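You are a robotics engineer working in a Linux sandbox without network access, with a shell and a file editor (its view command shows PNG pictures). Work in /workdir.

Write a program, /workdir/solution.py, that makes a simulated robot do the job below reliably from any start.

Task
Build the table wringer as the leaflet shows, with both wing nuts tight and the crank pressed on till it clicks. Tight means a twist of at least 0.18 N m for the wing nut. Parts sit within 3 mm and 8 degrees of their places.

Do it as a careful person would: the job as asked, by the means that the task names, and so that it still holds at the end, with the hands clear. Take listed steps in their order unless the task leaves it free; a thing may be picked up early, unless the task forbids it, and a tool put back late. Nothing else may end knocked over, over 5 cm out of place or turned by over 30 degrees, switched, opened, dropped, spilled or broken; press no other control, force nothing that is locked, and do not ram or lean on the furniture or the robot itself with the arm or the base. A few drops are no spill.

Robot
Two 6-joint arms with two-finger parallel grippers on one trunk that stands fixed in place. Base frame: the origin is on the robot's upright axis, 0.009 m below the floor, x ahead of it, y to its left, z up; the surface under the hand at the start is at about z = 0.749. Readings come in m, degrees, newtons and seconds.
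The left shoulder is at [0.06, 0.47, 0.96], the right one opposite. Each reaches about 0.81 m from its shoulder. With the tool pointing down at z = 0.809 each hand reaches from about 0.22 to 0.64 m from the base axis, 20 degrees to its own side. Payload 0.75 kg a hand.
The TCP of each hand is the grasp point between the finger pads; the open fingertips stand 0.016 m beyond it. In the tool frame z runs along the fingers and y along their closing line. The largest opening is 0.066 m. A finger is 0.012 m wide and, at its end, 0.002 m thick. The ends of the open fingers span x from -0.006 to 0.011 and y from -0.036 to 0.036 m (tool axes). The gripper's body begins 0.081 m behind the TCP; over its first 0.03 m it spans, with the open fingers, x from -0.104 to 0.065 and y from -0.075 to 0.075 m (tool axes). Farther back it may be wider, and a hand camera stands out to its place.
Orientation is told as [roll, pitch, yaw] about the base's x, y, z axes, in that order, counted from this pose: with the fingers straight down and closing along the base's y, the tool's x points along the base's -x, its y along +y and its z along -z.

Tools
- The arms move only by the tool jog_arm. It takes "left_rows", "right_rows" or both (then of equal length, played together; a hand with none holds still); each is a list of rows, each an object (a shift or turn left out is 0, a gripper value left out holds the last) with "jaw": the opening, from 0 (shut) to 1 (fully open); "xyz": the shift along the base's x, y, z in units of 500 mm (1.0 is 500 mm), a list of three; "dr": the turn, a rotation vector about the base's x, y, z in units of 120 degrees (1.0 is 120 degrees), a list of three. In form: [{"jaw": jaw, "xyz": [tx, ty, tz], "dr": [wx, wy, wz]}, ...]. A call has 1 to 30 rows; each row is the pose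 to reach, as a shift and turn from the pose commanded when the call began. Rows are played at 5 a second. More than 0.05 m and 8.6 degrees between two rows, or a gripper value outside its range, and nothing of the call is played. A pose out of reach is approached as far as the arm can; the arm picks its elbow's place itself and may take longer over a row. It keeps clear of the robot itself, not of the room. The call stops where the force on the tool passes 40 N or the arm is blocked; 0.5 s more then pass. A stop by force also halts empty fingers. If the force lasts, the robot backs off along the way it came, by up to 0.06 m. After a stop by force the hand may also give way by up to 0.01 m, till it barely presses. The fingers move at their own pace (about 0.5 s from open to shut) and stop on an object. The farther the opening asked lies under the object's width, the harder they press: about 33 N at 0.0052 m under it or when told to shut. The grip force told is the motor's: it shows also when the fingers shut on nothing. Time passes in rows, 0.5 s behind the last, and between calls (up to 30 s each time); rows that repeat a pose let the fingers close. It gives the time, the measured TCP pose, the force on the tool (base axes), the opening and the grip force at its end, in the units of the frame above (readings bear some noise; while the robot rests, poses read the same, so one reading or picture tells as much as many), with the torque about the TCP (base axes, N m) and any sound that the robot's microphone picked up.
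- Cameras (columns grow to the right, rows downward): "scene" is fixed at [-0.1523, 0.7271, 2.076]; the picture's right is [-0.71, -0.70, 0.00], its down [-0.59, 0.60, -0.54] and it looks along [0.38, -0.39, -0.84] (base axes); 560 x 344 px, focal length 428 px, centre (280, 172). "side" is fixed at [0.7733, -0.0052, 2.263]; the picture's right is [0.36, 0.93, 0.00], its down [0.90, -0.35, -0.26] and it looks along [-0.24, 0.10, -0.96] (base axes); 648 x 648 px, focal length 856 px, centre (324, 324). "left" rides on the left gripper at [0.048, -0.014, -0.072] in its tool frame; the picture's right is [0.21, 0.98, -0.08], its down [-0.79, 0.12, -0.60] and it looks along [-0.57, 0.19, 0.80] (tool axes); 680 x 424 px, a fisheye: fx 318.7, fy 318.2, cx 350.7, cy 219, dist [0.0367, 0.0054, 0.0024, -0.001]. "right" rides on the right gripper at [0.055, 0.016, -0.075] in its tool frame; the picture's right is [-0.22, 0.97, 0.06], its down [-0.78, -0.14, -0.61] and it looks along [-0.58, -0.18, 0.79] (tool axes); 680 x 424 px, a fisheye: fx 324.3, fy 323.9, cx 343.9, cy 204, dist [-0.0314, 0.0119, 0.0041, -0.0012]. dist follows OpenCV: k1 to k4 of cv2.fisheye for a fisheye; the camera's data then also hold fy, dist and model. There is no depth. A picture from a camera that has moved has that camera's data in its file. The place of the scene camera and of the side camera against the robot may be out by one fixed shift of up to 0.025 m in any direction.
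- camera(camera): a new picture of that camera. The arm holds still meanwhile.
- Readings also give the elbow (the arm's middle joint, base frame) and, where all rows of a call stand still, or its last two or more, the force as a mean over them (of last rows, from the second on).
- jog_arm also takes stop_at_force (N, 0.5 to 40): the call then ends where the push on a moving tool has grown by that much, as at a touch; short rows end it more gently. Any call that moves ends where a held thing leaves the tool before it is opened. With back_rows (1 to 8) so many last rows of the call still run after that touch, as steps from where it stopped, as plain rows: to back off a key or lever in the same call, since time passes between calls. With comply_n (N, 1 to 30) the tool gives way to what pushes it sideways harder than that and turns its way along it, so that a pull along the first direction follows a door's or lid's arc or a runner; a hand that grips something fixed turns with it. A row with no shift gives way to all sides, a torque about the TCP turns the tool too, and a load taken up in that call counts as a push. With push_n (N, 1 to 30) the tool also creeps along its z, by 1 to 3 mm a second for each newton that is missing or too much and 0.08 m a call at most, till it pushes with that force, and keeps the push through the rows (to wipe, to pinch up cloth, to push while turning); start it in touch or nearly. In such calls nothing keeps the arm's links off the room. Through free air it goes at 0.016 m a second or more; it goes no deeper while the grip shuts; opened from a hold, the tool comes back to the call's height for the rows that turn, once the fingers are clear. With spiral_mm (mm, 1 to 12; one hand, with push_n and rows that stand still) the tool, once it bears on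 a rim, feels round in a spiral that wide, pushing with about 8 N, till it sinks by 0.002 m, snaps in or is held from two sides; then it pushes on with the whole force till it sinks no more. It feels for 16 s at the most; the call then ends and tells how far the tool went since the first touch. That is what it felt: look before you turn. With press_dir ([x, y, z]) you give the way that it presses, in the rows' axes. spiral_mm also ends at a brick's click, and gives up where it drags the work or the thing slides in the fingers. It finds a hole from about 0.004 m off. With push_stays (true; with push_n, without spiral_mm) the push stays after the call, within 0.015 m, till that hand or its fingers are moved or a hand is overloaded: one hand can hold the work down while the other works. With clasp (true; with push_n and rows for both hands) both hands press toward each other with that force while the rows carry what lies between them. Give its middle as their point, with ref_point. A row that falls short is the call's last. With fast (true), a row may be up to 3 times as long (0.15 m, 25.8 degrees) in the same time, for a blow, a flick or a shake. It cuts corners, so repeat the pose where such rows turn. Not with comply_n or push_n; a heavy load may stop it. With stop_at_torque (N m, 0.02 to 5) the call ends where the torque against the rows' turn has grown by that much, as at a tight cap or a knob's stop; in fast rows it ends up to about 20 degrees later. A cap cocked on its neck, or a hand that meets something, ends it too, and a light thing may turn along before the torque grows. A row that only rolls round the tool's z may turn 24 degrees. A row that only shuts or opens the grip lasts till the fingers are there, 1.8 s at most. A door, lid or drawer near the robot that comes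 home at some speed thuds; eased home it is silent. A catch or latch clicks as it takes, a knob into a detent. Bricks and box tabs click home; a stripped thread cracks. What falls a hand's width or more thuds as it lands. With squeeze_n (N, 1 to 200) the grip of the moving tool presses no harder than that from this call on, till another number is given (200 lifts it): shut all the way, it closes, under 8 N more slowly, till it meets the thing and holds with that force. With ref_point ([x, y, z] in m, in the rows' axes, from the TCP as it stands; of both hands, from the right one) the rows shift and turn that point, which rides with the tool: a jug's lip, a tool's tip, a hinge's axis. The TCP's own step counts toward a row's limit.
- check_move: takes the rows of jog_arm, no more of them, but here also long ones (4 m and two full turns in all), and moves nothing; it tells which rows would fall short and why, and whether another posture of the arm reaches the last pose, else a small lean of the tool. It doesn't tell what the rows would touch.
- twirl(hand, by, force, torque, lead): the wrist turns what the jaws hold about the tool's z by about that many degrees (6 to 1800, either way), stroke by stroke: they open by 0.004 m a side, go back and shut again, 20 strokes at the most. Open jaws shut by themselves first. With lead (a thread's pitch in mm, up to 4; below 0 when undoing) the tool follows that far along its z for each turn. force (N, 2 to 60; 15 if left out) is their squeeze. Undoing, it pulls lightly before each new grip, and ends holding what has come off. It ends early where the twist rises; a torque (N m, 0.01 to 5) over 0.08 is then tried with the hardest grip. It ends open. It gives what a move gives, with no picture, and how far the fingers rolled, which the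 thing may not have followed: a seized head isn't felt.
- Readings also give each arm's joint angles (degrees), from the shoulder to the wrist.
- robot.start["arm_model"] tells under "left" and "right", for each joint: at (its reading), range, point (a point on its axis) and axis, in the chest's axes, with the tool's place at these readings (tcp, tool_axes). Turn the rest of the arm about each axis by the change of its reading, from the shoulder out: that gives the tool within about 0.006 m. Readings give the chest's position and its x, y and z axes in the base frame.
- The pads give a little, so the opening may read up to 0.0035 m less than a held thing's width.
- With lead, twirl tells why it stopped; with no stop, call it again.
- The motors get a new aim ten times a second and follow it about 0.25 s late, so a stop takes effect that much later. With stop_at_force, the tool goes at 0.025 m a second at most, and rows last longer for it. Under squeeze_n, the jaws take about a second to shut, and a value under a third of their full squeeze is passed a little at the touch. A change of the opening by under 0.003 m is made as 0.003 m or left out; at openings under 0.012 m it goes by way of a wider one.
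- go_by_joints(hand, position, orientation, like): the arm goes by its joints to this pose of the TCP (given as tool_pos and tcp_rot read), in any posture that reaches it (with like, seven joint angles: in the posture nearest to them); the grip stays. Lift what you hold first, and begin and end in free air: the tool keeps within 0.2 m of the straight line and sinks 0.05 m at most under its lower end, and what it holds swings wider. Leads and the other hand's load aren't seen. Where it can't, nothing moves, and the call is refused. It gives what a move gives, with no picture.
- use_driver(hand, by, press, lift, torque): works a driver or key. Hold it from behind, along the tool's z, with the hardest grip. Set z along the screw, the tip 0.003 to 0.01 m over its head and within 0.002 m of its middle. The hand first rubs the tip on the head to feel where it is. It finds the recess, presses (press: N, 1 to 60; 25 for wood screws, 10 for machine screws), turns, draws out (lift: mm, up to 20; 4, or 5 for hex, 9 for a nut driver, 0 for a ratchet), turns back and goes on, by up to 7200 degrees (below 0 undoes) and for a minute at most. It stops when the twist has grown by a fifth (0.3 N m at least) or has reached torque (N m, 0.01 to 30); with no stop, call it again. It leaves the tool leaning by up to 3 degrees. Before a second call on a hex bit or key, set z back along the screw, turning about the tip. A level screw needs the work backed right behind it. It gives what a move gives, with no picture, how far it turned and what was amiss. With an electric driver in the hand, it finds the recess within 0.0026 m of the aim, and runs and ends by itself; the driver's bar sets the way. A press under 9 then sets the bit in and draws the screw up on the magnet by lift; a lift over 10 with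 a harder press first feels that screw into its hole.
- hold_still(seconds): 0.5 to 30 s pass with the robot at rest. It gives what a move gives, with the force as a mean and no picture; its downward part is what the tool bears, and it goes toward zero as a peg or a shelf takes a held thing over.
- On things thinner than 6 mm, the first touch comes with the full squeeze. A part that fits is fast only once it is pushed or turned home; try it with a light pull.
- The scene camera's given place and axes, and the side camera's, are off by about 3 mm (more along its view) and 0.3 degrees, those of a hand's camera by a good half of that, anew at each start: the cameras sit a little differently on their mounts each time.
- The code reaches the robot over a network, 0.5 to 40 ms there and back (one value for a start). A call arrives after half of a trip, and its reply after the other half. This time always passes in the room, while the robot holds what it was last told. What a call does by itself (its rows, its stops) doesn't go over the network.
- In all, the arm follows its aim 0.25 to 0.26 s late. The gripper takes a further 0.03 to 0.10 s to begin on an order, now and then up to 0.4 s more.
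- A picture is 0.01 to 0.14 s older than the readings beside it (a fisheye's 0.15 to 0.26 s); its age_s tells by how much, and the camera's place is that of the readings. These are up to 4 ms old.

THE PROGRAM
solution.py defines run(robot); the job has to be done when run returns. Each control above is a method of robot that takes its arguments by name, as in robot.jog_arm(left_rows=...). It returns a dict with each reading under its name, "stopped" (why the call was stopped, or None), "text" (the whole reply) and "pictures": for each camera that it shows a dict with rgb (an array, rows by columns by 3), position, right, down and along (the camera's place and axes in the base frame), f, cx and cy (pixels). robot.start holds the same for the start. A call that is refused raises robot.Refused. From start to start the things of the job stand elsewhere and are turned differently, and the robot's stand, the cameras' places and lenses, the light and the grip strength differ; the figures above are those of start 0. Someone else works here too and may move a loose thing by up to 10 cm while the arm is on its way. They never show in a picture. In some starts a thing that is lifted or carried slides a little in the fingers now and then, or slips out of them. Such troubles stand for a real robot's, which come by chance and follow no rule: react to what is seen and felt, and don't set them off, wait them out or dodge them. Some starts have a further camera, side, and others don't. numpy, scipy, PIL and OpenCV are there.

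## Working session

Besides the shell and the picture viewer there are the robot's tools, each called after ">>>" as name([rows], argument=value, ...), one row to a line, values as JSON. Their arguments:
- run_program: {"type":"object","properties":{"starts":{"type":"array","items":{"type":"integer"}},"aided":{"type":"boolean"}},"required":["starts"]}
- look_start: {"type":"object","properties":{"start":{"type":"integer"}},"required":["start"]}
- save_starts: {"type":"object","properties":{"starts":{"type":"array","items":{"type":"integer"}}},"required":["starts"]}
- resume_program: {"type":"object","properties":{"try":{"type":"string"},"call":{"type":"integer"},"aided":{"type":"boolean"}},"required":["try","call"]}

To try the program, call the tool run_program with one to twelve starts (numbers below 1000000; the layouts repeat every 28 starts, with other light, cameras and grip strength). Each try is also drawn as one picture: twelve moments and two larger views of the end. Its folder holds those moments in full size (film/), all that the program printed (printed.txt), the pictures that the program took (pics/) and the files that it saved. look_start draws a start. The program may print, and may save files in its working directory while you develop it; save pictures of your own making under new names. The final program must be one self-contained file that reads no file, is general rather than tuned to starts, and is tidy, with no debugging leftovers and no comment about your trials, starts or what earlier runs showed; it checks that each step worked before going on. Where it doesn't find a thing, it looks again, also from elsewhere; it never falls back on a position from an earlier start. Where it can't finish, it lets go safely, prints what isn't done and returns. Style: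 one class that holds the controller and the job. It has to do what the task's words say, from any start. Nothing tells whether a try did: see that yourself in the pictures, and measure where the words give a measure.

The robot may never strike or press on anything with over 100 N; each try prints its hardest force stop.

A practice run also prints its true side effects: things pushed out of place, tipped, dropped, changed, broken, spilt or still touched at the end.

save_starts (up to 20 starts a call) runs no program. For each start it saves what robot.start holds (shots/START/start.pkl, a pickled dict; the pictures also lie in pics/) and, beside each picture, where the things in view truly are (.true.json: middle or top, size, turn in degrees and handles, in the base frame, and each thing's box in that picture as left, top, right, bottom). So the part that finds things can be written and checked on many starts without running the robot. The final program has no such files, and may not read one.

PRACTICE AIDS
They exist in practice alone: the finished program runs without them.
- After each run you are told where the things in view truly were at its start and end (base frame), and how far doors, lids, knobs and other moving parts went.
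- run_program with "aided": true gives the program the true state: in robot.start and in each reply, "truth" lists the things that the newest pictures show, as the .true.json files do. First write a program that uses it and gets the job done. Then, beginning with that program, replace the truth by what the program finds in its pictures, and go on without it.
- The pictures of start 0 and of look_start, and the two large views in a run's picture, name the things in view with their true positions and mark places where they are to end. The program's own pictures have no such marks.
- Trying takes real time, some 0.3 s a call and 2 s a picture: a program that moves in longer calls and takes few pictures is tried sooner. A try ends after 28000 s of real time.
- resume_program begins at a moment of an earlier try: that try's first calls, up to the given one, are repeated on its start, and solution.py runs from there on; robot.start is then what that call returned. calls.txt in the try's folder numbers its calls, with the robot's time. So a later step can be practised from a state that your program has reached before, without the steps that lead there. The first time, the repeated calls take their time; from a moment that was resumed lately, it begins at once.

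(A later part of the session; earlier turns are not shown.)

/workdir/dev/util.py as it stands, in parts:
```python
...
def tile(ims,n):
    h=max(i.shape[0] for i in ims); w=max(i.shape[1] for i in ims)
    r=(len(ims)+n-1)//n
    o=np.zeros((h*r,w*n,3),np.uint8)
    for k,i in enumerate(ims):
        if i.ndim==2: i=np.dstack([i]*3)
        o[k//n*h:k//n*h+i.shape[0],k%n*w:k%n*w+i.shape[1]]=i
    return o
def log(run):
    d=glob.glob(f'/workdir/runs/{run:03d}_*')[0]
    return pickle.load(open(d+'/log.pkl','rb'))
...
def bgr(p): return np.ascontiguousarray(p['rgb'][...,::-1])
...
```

```bash
cd /workdir && cat src/a_geom.py src/b_shape.py
```

```text
"""Builds the table wringer with two soft arms, guided by the hand cameras."""
from types import SimpleNamespace as Record

import cv2
import numpy as np
from scipy.spatial import ConvexHull
from scipy.spatial.transform import Rotation

MM = 1e-3


# ---------------------------------------------------------------- rigid motions

def spin(vector):
    """Pose that turns about a rotation vector given in radians."""
    out = np.eye(4)
    out[:3, :3] = cv2.Rodrigues(np.asarray(vector, float))[0]
    return out


def plane_turn(degrees, i, j):
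    out = np.eye(4)
    c, s = np.cos(np.radians(degrees)), np.sin(np.radians(degrees))
    out[i, i], out[i, j], out[j, i], out[j, j] = c, -s, s, c
    return out


def rx(degrees):
    return plane_turn(degrees, 1, 2)


def ry(degrees):
    return plane_turn(degrees, 2, 0)


def rz(degrees):
    return plane_turn(degrees, 0, 1)


def shift(x=0.0, y=0.0, z=0.0):
    out = np.eye(4)
    out[:3, 3] = x, y, z
    return out


def inv(pose):
    out = np.eye(4)
    out[:3, :3] = pose[:3, :3].T
    out[:3, 3] = -pose[:3, 3] @ pose[:3, :3]
    return out


def apply(pose, points):
    return np.asarray(points) @ pose[:3, :3].T + pose[:3, 3]


def nudge(step):
    """Pose from six numbers: a shift and a rotation vector."""
    out = spin(step[3:])
    out[:3, 3] = step[:3]
    return out


def gap(pose, origin):
    """Shift and rotation vector, in the outer axes, that lead from origin to pose."""
    turn = Rotation.from_matrix(pose[:3, :3] @ origin[:3, :3].T).as_rotvec()
    return np.concatenate([pose[:3, 3] - origin[:3, 3], turn])


def moved(origin, step):
    """The pose that lies a gap away from origin."""
    out = spin(step[3:]) @ origin
    out[:3, 3] = origin[:3, 3] + step[:3]
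    return out


def norm(vector):
    return np.linalg.norm(vector, axis=-1)


def unit(vector):
    vector = np.asarray(vector, float)
    return vector / (norm(vector)[..., None] + 1e-12)


def heading(vector):
    return float(np.degrees(np.arctan2(vector[1], vector[0])))


def wrap(degrees, period=360.0):
    return (degrees + period / 2) % period - period / 2


def angle(a, b):
    return float(np.degrees(np.arccos(np.clip(unit(a) @ unit(b), -1, 1))))


# ---------------------------------------------------------------- cameras

def project(lens, points):
    """Pixels of points given in the camera's frame."""
    x, y, z = points[..., 0], points[..., 1], points[..., 2]
    if lens.dist is None:
        gain = 1 / np.maximum(z, 1e-6)
    else:
        r = np.hypot(x, y) + 1e-12
        t = np.arctan2(r, z)
        t2, k = np.minimum(t * t, 2.0), lens.dist
        gain = t * (1 + t2 * (k[0] + t2 * (k[1] + t2 * (k[2] + t2 * k[3])))) / r
    return np.stack([lens.cx + lens.fx * x * gain, lens.cy + lens.fy * y * gain], -1)


def rays(lens, pixels):
    """Unit rays, in the camera's frame, through pixels."""
    pixels = np.asarray(pixels, float)
    x, y = (pixels[..., 0] - lens.cx) / lens.fx, (pixels[..., 1] - lens.cy) / lens.fy
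    if lens.dist is None:
        return unit(np.stack([x, y, np.ones_like(x)], -1))
    r = np.hypot(x, y) + 1e-12
    t, k = r, lens.dist
    for _ in range(6):
        t2 = t * t
        t = r / (1 + t2 * (k[0] + t2 * (k[1] + t2 * (k[2] + t2 * k[3]))))
    return np.stack([np.sin(t) * x / r, np.sin(t) * y / r, np.cos(t)], -1)


def camera_of(picture):
    """Lens and pose of the camera that took a picture."""
    lens = Record(fx=picture["f"], fy=picture.get("fy", picture["f"]), cx=picture["cx"] - 0.5,
                  cy=picture["cy"] - 0.5, dist=picture.get("dist"))
    u, _, vt = np.linalg.svd(np.column_stack([picture[k] for k in ("right", "down", "along")]))
    pose = shift(*picture["position"])
    pose[:3, :3] = u @ vt
    return lens, pose


# ---------------------------------------------------------------- shapes made of convex solids

def solid(corners, paint, lines=(), cones=()):
    planes = ConvexHull(corners).equations
    planes = planes[np.unique(np.round(planes, 5), axis=0, return_index=True)[1]]
    return Record(corners=np.array(corners, float), planes=planes, paint=paint,
                  lines=list(lines), cones=list(cones))


def loft(low, high, paint):
    """Convex solid between two polygons with matching corners."""
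    low, high = np.array(low, float), np.array(high, float)
    lines = [*zip(low, np.roll(low, 1, 0)), *zip(high, np.roll(high, 1, 0)), *zip(low, high)]
    return solid(np.vstack([low, high]), paint, lines)


def prism(polygon, axis, low, high, paint):
    polygon = np.array(polygon, float)
    return loft(np.insert(polygon, axis, low, 1), np.insert(polygon, axis, high, 1), paint)


def box(x0, x1, y0, y1, z0, z1, paint):
    return prism([(x0, y0), (x1, y0), (x1, y1), (x0, y1)], 2, z0, z1, paint)


def circle(centre, axis, radius, count):
    a = np.arange(count) * 2 * np.pi / count
    return centre + np.insert(radius * np.column_stack([np.cos(a), np.sin(a)]), axis, 0, 1)


def lathe(origin, axis, profile, paint, bores=()):
    """Convex solid of revolution; profile and bores are (height, radius) pairs."""
    along = np.eye(3)[axis]
    count = round(8 * max(radius for _, radius in profile) ** 0.5)
    lines = []
    for height, radius in [profile[0], profile[-1], *bores]:
        ring = circle(origin + height * along, axis, radius, count)
        lines += zip(ring, np.roll(ring, 1, 0))
    cones = [(origin + h0 * along, origin + h1 * along, r0, r1)
             for (h0, r0), (h1, r1) in zip(profile, profile[1:])]
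    corners = np.vstack([circle(origin + h * along, axis, r, count) for h, r in profile])
    return solid(corners, paint, lines, cones)


def shape(solids, scale, step=2.0):
    """Joins solids given in millimetres and samples their edges every step millimetres."""
    size = scale * MM
    points, tangents, rims = [], [], []
    for item in solids:
        for a, b in item.lines:
            count = max(1, round(norm(b - a) / step))
            points += [a + (b - a) * (i + 0.5) / count for i in range(count)]
            tangents += [unit(b - a)] * count
        for a, b, r0, r1 in item.cones:
            count = round(norm(b - a) / step)
            for t in (np.arange(count) + 0.5) / max(count, 1):
                rims.append([*((a + (b - a) * t) * size), *unit(b - a),
                             (r0 + (r1 - r0) * t) * size, (r1 - r0) / norm(b - a)])
    corners = np.vstack([item.corners for item in solids]) * size
    low, high = corners.min(0), corners.max(0)
    return Record(points=np.array(points) * size, tangents=np.array(tangents),
                  rims=np.array(rims).reshape(-1, 8), corners=corners, low=low, high=high,
                  centre=(low + high) / 2, radius=norm(high - low) / 2,
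                  planes=np.vstack([item.planes for item in solids]) * [1, 1, 1, size],
                  starts=np.cumsum([0] + [len(item.planes) for item in solids[:-1]]),
                  paints=np.array([PAINTS.index(item.paint) for item in solids]))


def cast(form, eye, directions):
    """Distance to, and paint of, the first solid that each ray from eye meets."""
    distance, paint = np.full(len(directions), np.inf), np.zeros(len(directions), int)
    offset = form.centre - eye
    near = np.flatnonzero(offset @ offset - (directions @ offset) ** 2 < form.radius ** 2)
    if len(near):
        slope = (directions[near] @ form.planes[:, :3].T + 1e-12).astype(np.float32)
        t = -(form.planes[:, :3] @ eye + form.planes[:, 3]).astype(np.float32) / slope
        enter = np.maximum.reduceat(np.where(slope < 0, t, 0), form.starts, 1)
        leave = np.minimum.reduceat(np.where(slope > 0, t, np.inf), form.starts, 1)
        enter[enter >= leave] = np.inf
        distance[near], paint[near] = enter.min(1), form.paints[enter.argmin(1)]
    return distance, np.where(np.isfinite(distance), paint, 0)


def cast_all(bodies, directions):
    """As cast, from a camera, for (shape, pose in the camera's frame) pairs."""
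    distance, paint = np.full(len(directions), np.inf), np.zeros(len(directions), int)
    for form, pose in bodies:
        far, colour = cast(form, inv(pose)[:3, 3], directions @ pose[:3, :3])
        paint, distance = np.where(far < distance, colour, paint), np.minimum(far, distance)
    return distance, paint


def contour(form, eye):
    """Points and tangents of the sharp edges and of the round solids' outlines seen from eye."""
    points, tangents = [form.points], [form.tangents]
    centre, axis, radius, slope = np.split(form.rims, [3, 6, 7], 1)
    height = ((eye - centre) * axis).sum(1, keepdims=True)
    across = eye - centre - height * axis
    cosine = (radius + slope * height) / (norm(across)[:, None] + 1e-9)
    exists = np.abs(cosine[:, 0]) < 0.95
    sine = np.sqrt(np.clip(1 - cosine ** 2, 0, 1))
    for side in (1, -1):
        out = unit(across) * cosine + side * np.cross(axis, unit(across)) * sine
        points.append((centre + radius * out)[exists])
        tangents.append(unit(axis + slope * out)[exists])
    return np.vstack(points), np.vstack(tangents)


def outline(view, form, pose, others=(), spacing=3.0):
    """The edge points of a shape that show in a view, with the paints on both their sides."""
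    points, tangents = contour(form, inv(pose)[:3, 3])
    seen = apply(pose, points)
    pixels = project(view.lens, seen)
    along = project(view.lens, apply(pose, points + 1e-4 * tangents)) - pixels
    keep = sample(view.clear, pixels) > 0.9
    keep &= norm(along) * norm(seen) > 0.25e-4 * view.lens.fx
    index = np.flatnonzero(keep)
    bodies = [(form, pose), *others]
    index = index[cast_all(bodies, unit(seen[index]))[0] > norm(seen[index]) - 0.4 * MM]
    cell = np.column_stack([pixels[index] // spacing, np.abs(unit(along[index]))[:, 0] > 0.7])
    index = index[np.unique(cell @ [4096, 2, 1], return_index=True)[1]]
    normals = unit(along[index]) @ [[0, 1], [-1, 0]]
    beside = pixels[index] + np.array([-3, -1.8, -0.6, 0.6, 1.8, 3])[:, None, None] * normals
    beams = rays(view.lens, beside.reshape(-1, 2))
    distance, paint = cast_all(bodies, beams)
    paint = paint.reshape(6, -1)
    chords = unit(np.diff((beams * np.minimum(distance, 9.0)[:, None]).reshape(6, -1, 3), axis=0))
    smooth = (chords[1:] * chords[:-1]).sum(2) > 0.97
    crease = smooth[0] & smooth[3] & ~(smooth[1] & smooth[2]) & (paint[2] > 0)
    real = (paint[0] == paint[2]) & (paint[3] == paint[5]) & ((paint[2] != paint[3]) | crease)
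    index = index[real]
    return Record(index=index, points=points[index], tangents=tangents[index],
                  pixels=pixels[index], normals=normals[real], paints=paint[2:4][:, real])


def sample(image, pixels):
    """Bilinear samples of an image; zero outside it."""
    flat = pixels.reshape(-1, 2).astype(np.float32)
    count = len(flat)
    flat = np.pad(flat, ((0, 1024 - count % 1024), (0, 0))).reshape(-1, 1024, 2)
    out = cv2.remap(image, flat, None, cv2.INTER_LINEAR)
    return out.reshape(-1, *image.shape[2:])[:count].reshape(pixels.shape[:-1] + image.shape[2:])
```

```bash
cd /workdir && cat dev/util.py dev/cal.py dev/kin.py
```

```text
import json,pickle,glob,numpy as np,cv2
def things(s):
    out=[]
    for f in glob.glob(f'/workdir/shots/{s}/pics/*.true.json'):
        for o in json.load(open(f))['things']:
            if not any(o['name']==p['name'] and o.get('centre')==p.get('centre') for p in out): out.append(o)
    return out
def start(s): return pickle.load(open(f'/workdir/shots/{s}/start.pkl','rb'))
def tile(ims,n):
    h=max(i.shape[0] for i in ims); w=max(i.shape[1] for i in ims)
    r=(len(ims)+n-1)//n
    o=np.zeros((h*r,w*n,3),np.uint8)
    for k,i in enumerate(ims):
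        if i.ndim==2: i=np.dstack([i]*3)
        o[k//n*h:k//n*h+i.shape[0],k%n*w:k%n*w+i.shape[1]]=i
    return o
def log(run):
    d=glob.glob(f'/workdir/runs/{run:03d}_*')[0]
    return pickle.load(open(d+'/log.pkl','rb'))
def pics(run,tag=None):
    return [list(r['pictures'].values())[0] for r in log(run)[1:] if tag is None or r['tag']==tag]
def bgr(p): return np.ascontiguousarray(p['rgb'][...,::-1])
def zoom(i,f): return cv2.resize(i,None,fx=f,fy=f,interpolation=cv2.INTER_CUBIC)
import sys
from util import *
for f in ('a_geom','b_shape'): exec(open(f'/workdir/src/{f}.py').read())
from scipy.optimize import least_squares
np.set_printoptions(suppress=True,precision=2,linewidth=200)
PAINTS=['none','green','steel','wood','brass','red','cream','grey','white','black']
GAM=[1.0]
FRAME=dict(bx=155,by=68,bt=7,cx=135,ct=10,fy=62,fz=39,py=31,sy=6.75,sz=60,z1=148,z2=156,ty=12.75,top=180,uy=21.6,ur=3,uz=206,rx=101.5,ry=46.5,rw=3,rz=12,ux=135)
def frame(**d):
    d=Record(**d); S=[box(-d.bx,d.bx,-d.by,d.by,0,d.bt,'green')]
    for e in (1,-1):
        x0,x1=e*d.cx-d.ct,e*d.cx+d.ct
        S+=[box(e*d.rx,e*(d.rx+d.rw),-d.ry-d.rw,d.ry+d.rw,d.bt,d.rz,'green'),box(-d.rx,d.rx,e*d.ry,e*(d.ry+d.rw),d.bt,d.rz,'green')]
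        S+=[prism([(-d.fy,d.bt),(d.fy,d.bt),(d.py,d.fz),(-d.py,d.fz)],0,x0,x1,'green'),box(x0,x1,-d.sy,d.sy,d.fz,d.sz,'green')]
        for s in (1,-1):
            S+=[prism([(s*d.sy,d.fz),(s*d.py,d.fz),(s*d.py,d.z2),(s*d.ty,d.z2),(s*d.sy,d.z1)],0,x0,x1,'green'),box(x0,x1,s*d.ty,s*d.py,d.z2,d.top,'green')]
        S+=[lathe((e*d.ux,d.uy,0),2,[(d.top,d.ur),(d.uz-1,d.ur),(d.uz,d.ur-1)],'steel')]
    return S
def mkview(p):
    lens,pose=camera_of(p); im=cv2.GaussianBlur(p['rgb'].astype(np.float32),(0,0),0.7)
    s=cv2.GaussianBlur(im,(0,0),1.0)
    green=np.clip(((s[...,1]+4)/(s[...,0]+4)-1.0)/0.15,0,1)
    dark=((s.max(2)<45)&(green<0.5)).astype(np.uint8); dark=cv2.morphologyEx(dark,cv2.MORPH_OPEN,np.ones((9,9)))
    n,lab,st,_=cv2.connectedComponentsWithStats(dark); dark=np.isin(lab,[i for i in range(1,n) if st[i,4]>2500]).astype(np.uint8)
    clear=1-cv2.dilate(dark,np.ones((9,9))).astype(np.float32); clear[:3]=clear[-3:]=0
    lin=cv2.GaussianBlur(255*(p['rgb'].astype(np.float32)/255)**GAM[0],(0,0),0.7)
    return Record(lens=lens,pose=pose,image=lin,clear=clear,green=green,raw=p['rgb'])
def measure(v,o,L,usegreen=True):
    t=np.arange(-L-3,L+3.01,0.5); px=o.pixels[:,None]+t[None,:,None]*o.normals[:,None]
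    c=sample(v.image,px); g=np.zeros(c.shape[:2]); g[:,1:-1]=norm(c[:,2:]-c[:,:-2])
    rel=g/(c.mean(2)+25/GAM[0]**2)/GAM[0]; w=rel/(rel+0.08)
    gr=sample(v.green,px); lo=np.roll(gr,5,1); hi=np.roll(gr,-5,1)
    if usegreen:
      for side,m in ((0,lo),(1,hi)):
        isg=(o.paints[side]==1)[:,None]; st=(o.paints[side]==2)[:,None]
        w=w*np.where(isg,0.05+m,np.where(st,1,1.05-m))
    w*=sample(v.clear,px)
    pk=(g>=np.roll(g,1,1))&(g>np.roll(g,-1,1))&(np.abs(t)<=L)
    w=w*pk; j=(w*np.exp(-0.5*(t/L)**2*2)).argmax(1).clip(1,len(t)-2); i=np.arange(len(j))
    a,b,c_=g[i,j-1],g[i,j],g[i,j+1]; d=t[j]+0.5*np.clip(0.5*(a-c_)/(a-2*b+c_-1e-9),-1,1)
    return o.pixels+d[:,None]*o.normals, w[i,j]
def fit(v,form,T,Ls,sig=(.02,.02,.02,.1,.1,.1),sil=False):
    T0=T.copy(); C=shift(*form.centre)
    for L in Ls:
        o=outline(v,form,T); q,w=measure(v,o,L)
        if L>6 and sil: w=w*(o.paints[0]!=o.paints[1])
        for it in range(4):
            f=lambda x:((project(v.lens,apply(T@C@nudge(x)@inv(C),o.points))-q)*o.normals).sum(1)
            r=f(np.zeros(6)); J=np.stack([(f(e*1e-5)-r)/1e-5 for e in np.eye(6)],1)
            s=max(L/4,.5); W=w/(1+(r/s)**2)/s**2/4
            P=np.diag(1/np.array(sig)**2); e=gap(inv(T0@C)@T@C,np.eye(4))
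            x=-np.linalg.solve(J.T@(J*W[:,None])+P,J.T@(W*r)+P@e); T=T@C@nudge(x)@inv(C)
    return T,float((w*(np.abs(r)<1)).sum()/len(w))
def draw(v,form,T,z=3,crop=None,gam=.7):
    o=outline(v,form,T,spacing=1.5); im=zoom((255*(v.raw[...,::-1]/255.)**gam).astype(np.uint8),z)
    for p in o.pixels: cv2.circle(im,tuple(np.round((p+.5)*z-.5).astype(int).tolist()),1,(255,0,255),-1)
    if crop:
        c=((o.pixels.min(0)+o.pixels.max(0))/2*z).astype(int); return cv2.getRectSubPix(im,crop,(float(c[0]),float(c[1])))
    return im
def calibrate(fn,D,free,items,L=2.5,step=2.0,rounds=3,sig=(.02,.02,.02,.1,.1,.1),pri=3.0):
    """items: [view,T,k]; linearised joint fit of dims + poses"""
    for rd in range(rounds):
        H=np.eye(len(free))/pri**2; g=np.zeros(len(free)); ks=set(it[2] for it in items)
        base={k:shape(fn(**D),k,step) for k in ks}; var={}
        for k in ks:
            var[k]=[]
            for n in free:
                for e in (1e-4,-1e-4):
                    f2=shape(fn(**{**D,n:D[n]+e}),k,step)
                    if len(f2.points)==len(base[k].points) and len(f2.rims)==len(base[k].rims) and np.abs(f2.points-base[k].points).max()<1e-5: break
                var[k].append((f2,e))
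        rs=[]
        for it in items:
            v,T,k=it; form=base[k]; T,sc=fit(v,form,T,[L,L],sig); it[1]=T
            o=outline(v,form,T); q,w=measure(v,o,L); eye=inv(T)[:3,3]; C=shift(*form.centre)
            f=lambda P,x=np.zeros(6):((project(v.lens,apply(T@C@nudge(x)@inv(C),P))-q)*o.normals).sum(1)
            r=f(o.points); Jp=np.stack([(f(o.points,e*1e-5)-r)/1e-5 for e in np.eye(6)],1)
            Jd=np.stack([(f(contour(f2,eye)[0][o.index])-r)/e for f2,e in var[k]],1)
            s=max(L/3,.6); W=w/(1+(r/s)**2)/s**2/4; A=Jp.T@(Jp*W[:,None])+np.diag(1/np.array(sig)**2); Bm=Jp.T@(Jd*W[:,None])
            H+=Jd.T@(Jd*W[:,None])-Bm.T@np.linalg.solve(A,Bm); g+=Jd.T@(W*r)-Bm.T@np.linalg.solve(A,Jp.T@(W*r)); rs.append(sc)
        x=-np.linalg.solve(H,g)*1.3
        for n,d in zip(free,x): D[n]=float(D[n]+d)
    sd=np.sqrt(np.diag(np.linalg.inv(H)))
    print('score %.2f'%np.mean(rs),' '.join('%s=%.2f(%.2f)'%(n,D[n],s) for n,s in zip(free,sd)))
    return D
def truth_pose(r,name,near=None):
    c=[o for o in r['truth'] if name in o['name']]
    o=c[0] if near is None else min(c,key=lambda o:norm(np.array(o['centre'][:2])-near))
    return shift(*o['centre'][:2],o['foot_top_z'][0])@rz(o['yaw'])
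GAM[0]=2.2
FRAME.update(fz=40,ty=13,uy=21.5,rz=13,top=179.7)
WOOD=dict(ox=15.5,ix=10.75,oy=17,wy=6,wz=15,h=20)
def wood(**d):
    d=Record(**d); S=[box(-d.ox,d.ox,-d.wy,d.wy,0,d.wz,'wood')]
    for e in (1,-1):
        for s in (1,-1): S.append(box(e*d.ix,e*d.ox,s*d.wy,s*d.oy,0,d.h,'wood'))
    return S
BRASS=dict(ox=15.5,ix=10.75,oy=17,wy=6,h=36,pr=3,ph=46)
def brass(**d):
    d=Record(**d); S=[box(-d.ix,d.ix,-d.wy,d.wy,0,d.h,'brass'),lathe((0,0,0),2,[(d.h,d.pr),(d.ph,d.pr)],'brass')]
    for e in (1,-1): S.append(box(e*d.ix,e*d.ox,-d.oy,d.oy,0,d.h,'brass'))
    return S
BUF=dict(r=10.5,h=19,b=4.25)
def buf(**d):
    d=Record(**d); return [lathe((0,0,0),2,[(0,d.r),(d.h,d.r)],'red',[(d.h,d.b),(0,d.b)])]
CRANK=dict(hr=13,hl=28,a0=23,a1=28,aw=8,al=66,gx=58,g0=28,r0=7.5,g1=48,r1=10,g2=68,r2=10.5,g3=88,r3=8)
def crank(**d):
    d=Record(**d); return [lathe((0,0,0),2,[(0,d.hr),(d.hl,d.hr)],'green'),box(0,d.al,-d.aw,d.aw,d.a0,d.a1,'green'),lathe((d.gx,0,0),2,[(d.g0,d.r0),(d.g1,d.r1),(d.g2,d.r2),(d.g3,d.r3)],'red')]
NUT=dict(r0=7.2,r1=6,h=12,t=1.5,y1=6,z1=2,y2=17,z2=12,y3=18,z3=19,y4=14,z4=21,y5=5,z5=11)
def nut(**d):
    d=Record(**d); S=[lathe((0,0,0),2,[(0,d.r0),(d.h,d.r1)],'steel',[(0,3.5),(d.h,3.5)])]
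    for s in (1,-1): S.append(prism([(s*d.y1,d.z1),(s*d.y2,d.z2),(s*d.y3,d.z3),(s*d.y4,d.z4),(s*d.y5,d.z5)],0,-d.t,d.t,'steel'))
    return S
_m=measure
def nogreen():
    global measure
    measure=lambda v,o,L:_m(v,o,L,False)
def slide(v,form,T,R=45):
    o=outline(v,form,T,spacing=2); im=np.log(cv2.GaussianBlur(v.raw.astype(np.float32),(0,0),1.5)+20)
    gx=cv2.Sobel(im,-1,1,0); gy=cv2.Sobel(im,-1,0,1)
    d=np.stack(np.meshgrid(np.arange(-R,R+1,1.5),np.arange(-R,R+1,1.5)),-1).reshape(-1,2); px=o.pixels[None]+d[:,None]
    a,b=sample(gx,px),sample(gy,px); n=o.normals[None]
    g=norm(a*n[...,:1]+b*n[...,1:]); t=norm(b*n[...,:1]-a*n[...,1:]); sc=((g-t)/(g+t+0.2)).mean(1)
    c=o.pixels.mean(0); r0,r1=rays(v.lens,c),rays(v.lens,c+d[sc.argmax()])
    return spin(np.cross(r0,r1))@T
import time, pickle, sys
import numpy as np, cv2
from scipy.spatial.transform import Rotation as Rot
DOWN = np.diag([-1.0, 1.0, -1.0])
def rz(a): return Rot.from_euler('z', a, degrees=True).as_matrix()
def ry(a): return Rot.from_euler('y', a, degrees=True).as_matrix()
def rx(a): return Rot.from_euler('x', a, degrees=True).as_matrix()
SH={'left':np.array([0.06,0.47,0.96]),'right':np.array([0.06,-0.47,0.96])}
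UP,FORE,HAND,BEND=0.3059,0.3,0.1997,11.23
LO=np.array([-175,-104,2,-175,-105,-175.]); HI=np.array([175,70,178,175,126,175.])
def pose(p=(0,0,0),R=np.eye(3)):
    T=np.eye(4); T[:3,:3]=R; T[:3,3]=p; return T
def fk(h,q):
    A=rz(q[0]); e=SH[h]+A@ry(q[1]+BEND)[:,2]*UP; F=A@ry(q[1]+q[2]); w=e+F[:,2]*FORE
    R=F@rz(q[3])@ry(q[4])@rz(q[5]); return pose(w+R[:,2]*HAND,R)
def ik(h,T,near=None):
    w=T[:3,3]-T[:3,2]*HAND-SH[h]; d=np.linalg.norm(w)
    c=(d*d-UP*UP-FORE*FORE)/(2*UP*FORE)
    if abs(c)>0.995: return None
    b=np.arccos(c); a=np.degrees(np.arctan2(w[1],w[0]))
    u=np.degrees(np.arctan2(np.hypot(w[0],w[1]),w[2])-np.arctan2(FORE*np.sin(b),UP+FORE*c))
    s=u-BEND; e=np.degrees(b)+BEND
    M=(rz(a)@ry(s+e)).T@T[:3,:3]
    out=[]
    for sg in (1,-1):
        p=sg*np.arccos(np.clip(M[2,2],-1,1)); r=np.arctan2(sg*M[1,2],sg*M[0,2]); k=np.arctan2(sg*M[2,1],-sg*M[2,0])
        q=np.array([a,s,e,*np.degrees([r,p,k])])
        if (q>LO+1).all() and (q<HI-1).all(): out.append(q)
    if not out: return None
    return min(out,key=lambda q:abs(q[3]) if near is None else np.abs(q-near).max())
def ori(az,tilt,roll=0): return rz(az)@ry(-tilt)@rz(roll)@DOWN
class B:
    def __init__(s,robot):
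        sys.stdout=open('out.txt','w'); np.set_printoptions(suppress=True,linewidth=200)
        s.r=robot; s.last=robot.start; s.cmd={h:s.read(h) for h in SH}; s.log=[]; s.moves=[]
    def read(s,h): return pose(s.last[h+'_tool_pos'], Rot.from_euler('xyz',s.last[h+'_tcp_rot'],degrees=True).as_matrix()@DOWN)
    def q(s,h):
        q=np.delete(s.last[h+'_joint angles'],2); return q*[-1,1,1,-1,1,-1] if h=='left' else q
    def show(s,h,tag=''):
        T=s.read(h); C=s.cmd[h]; qc=ik(h,C,s.q(h))
        print(tag,h[0],'t',s.last['time_s'],'p',T[:3,3],'err',np.round((T-C)[:3,3]*1e3,1),'dq',None if qc is None else np.round(s.q(h)-qc,2),'F',s.last[h+'_ft_force'],'M',s.last[h+'_moment'],'w',s.last[h+'_width'],s.last[h+'_grasp_force'],'q',s.q(h),s.last['stopped'],[l for l in s.last['text'].split('\n') if not l.startswith(('left','right','time','chest'))],flush=True)
    def play(s,h,Ts,jaw=None,tag='',**kw):
        for i in range(0,len(Ts),20):
            C=s.cmd[h]; part=Ts[i:i+20]
            rows=[dict(xyz=list((T-C)[:3,3]/0.5),dr=list(Rot.from_matrix(T[:3,:3]@C[:3,:3].T).as_rotvec(degrees=True)/120)) for T in part]
            if jaw is not None:
                for r in rows: r['jaw']=jaw
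            s.last=s.r.jog_arm(**{h+'_rows':rows},**kw); s.cmd[h]=part[-1]; s.moves.append((h,tag,part[-1],s.last))
            s.show(h,tag)
            if s.last['stopped']: s.cmd[h]=s.read(h); return False
        return True
    def line(s,h,T,step=0.04,hold=0,**kw):
        C=s.cmd[h]; w=Rot.from_matrix(T[:3,:3]@C[:3,:3].T).as_rotvec(); d=(T-C)[:3,3]
        n=int(max(1,np.ceil(max(np.linalg.norm(d)/step,np.degrees(np.linalg.norm(w))/(200*step)))))
        Ts=[pose(C[:3,3]+d*i/n,Rot.from_rotvec(w*i/n).as_matrix()@C[:3,:3]) for i in range(1,n+1)]
        if any(ik(h,t) is None for t in Ts): print('NO IK'); return False
        return s.play(h,Ts+[Ts[-1]]*hold,**kw)
    def joint(s,h,T,hold=1,**kw):
        q0=ik(h,s.cmd[h],s.q(h)); q1=ik(h,T)
        if q1 is None: print('NO IK'); return False
        for n in range(1,200):
            Ts=[fk(h,q0+(q1-q0)*i/n) for i in range(n+1)]
            if all(np.linalg.norm((a-b)[:3,3])<0.045 and Rot.from_matrix(a[:3,:3]@b[:3,:3].T).magnitude()<0.14 for a,b in zip(Ts,Ts[1:])): break
        return s.play(h,Ts[1:]+[Ts[-1]]*hold,**kw)
    def pic(s,c,tag=''):
        r=s.r.camera(camera=c); r={**s.last,**r}; r['tag']=tag; r['cmd']=dict(s.cmd); s.log.append(r); print('pic',len(s.log)-1,c,tag)
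        return r
    def dump(s): pickle.dump([s.r.start]+s.log,open('log.pkl','wb')); pickle.dump(s.moves,open('moves.pkl','wb')); sys.stdout.flush()
    def az(s,h,p): return np.degrees(np.arctan2(p[1]-SH[h][1],p[0]-SH[h][0]))
```

```bash
cd /workdir/dev && rm -f frame_items*.pkl scene?.png side?.png && cat >> util.py <<'E'
def logd(d): return pickle.load(open(glob.glob(f'/workdir/runs/{d}')[0]+'/log.pkl','rb'))
E
python -c "
from util import *
L=logd('008_start3')
ims=[bgr(list(r['pictures'].values())[0]) for r in L[1:] if r['tag']=='survey']
print([ (list(r['pictures'])) for r in L[1:]])
cv2.imwrite('a.png',cv2.resize(tile(ims,4),None,fx=.72,fy=.72,interpolation=cv2.INTER_AREA))
"
```

```text
[['left'], ['left'], ['left'], ['left'], ['left'], ['left'], ['left'], ['right'], ['right'], ['right'], ['right'], ['right'], ['right'], ['right'], ['scene'], ['side']]
```

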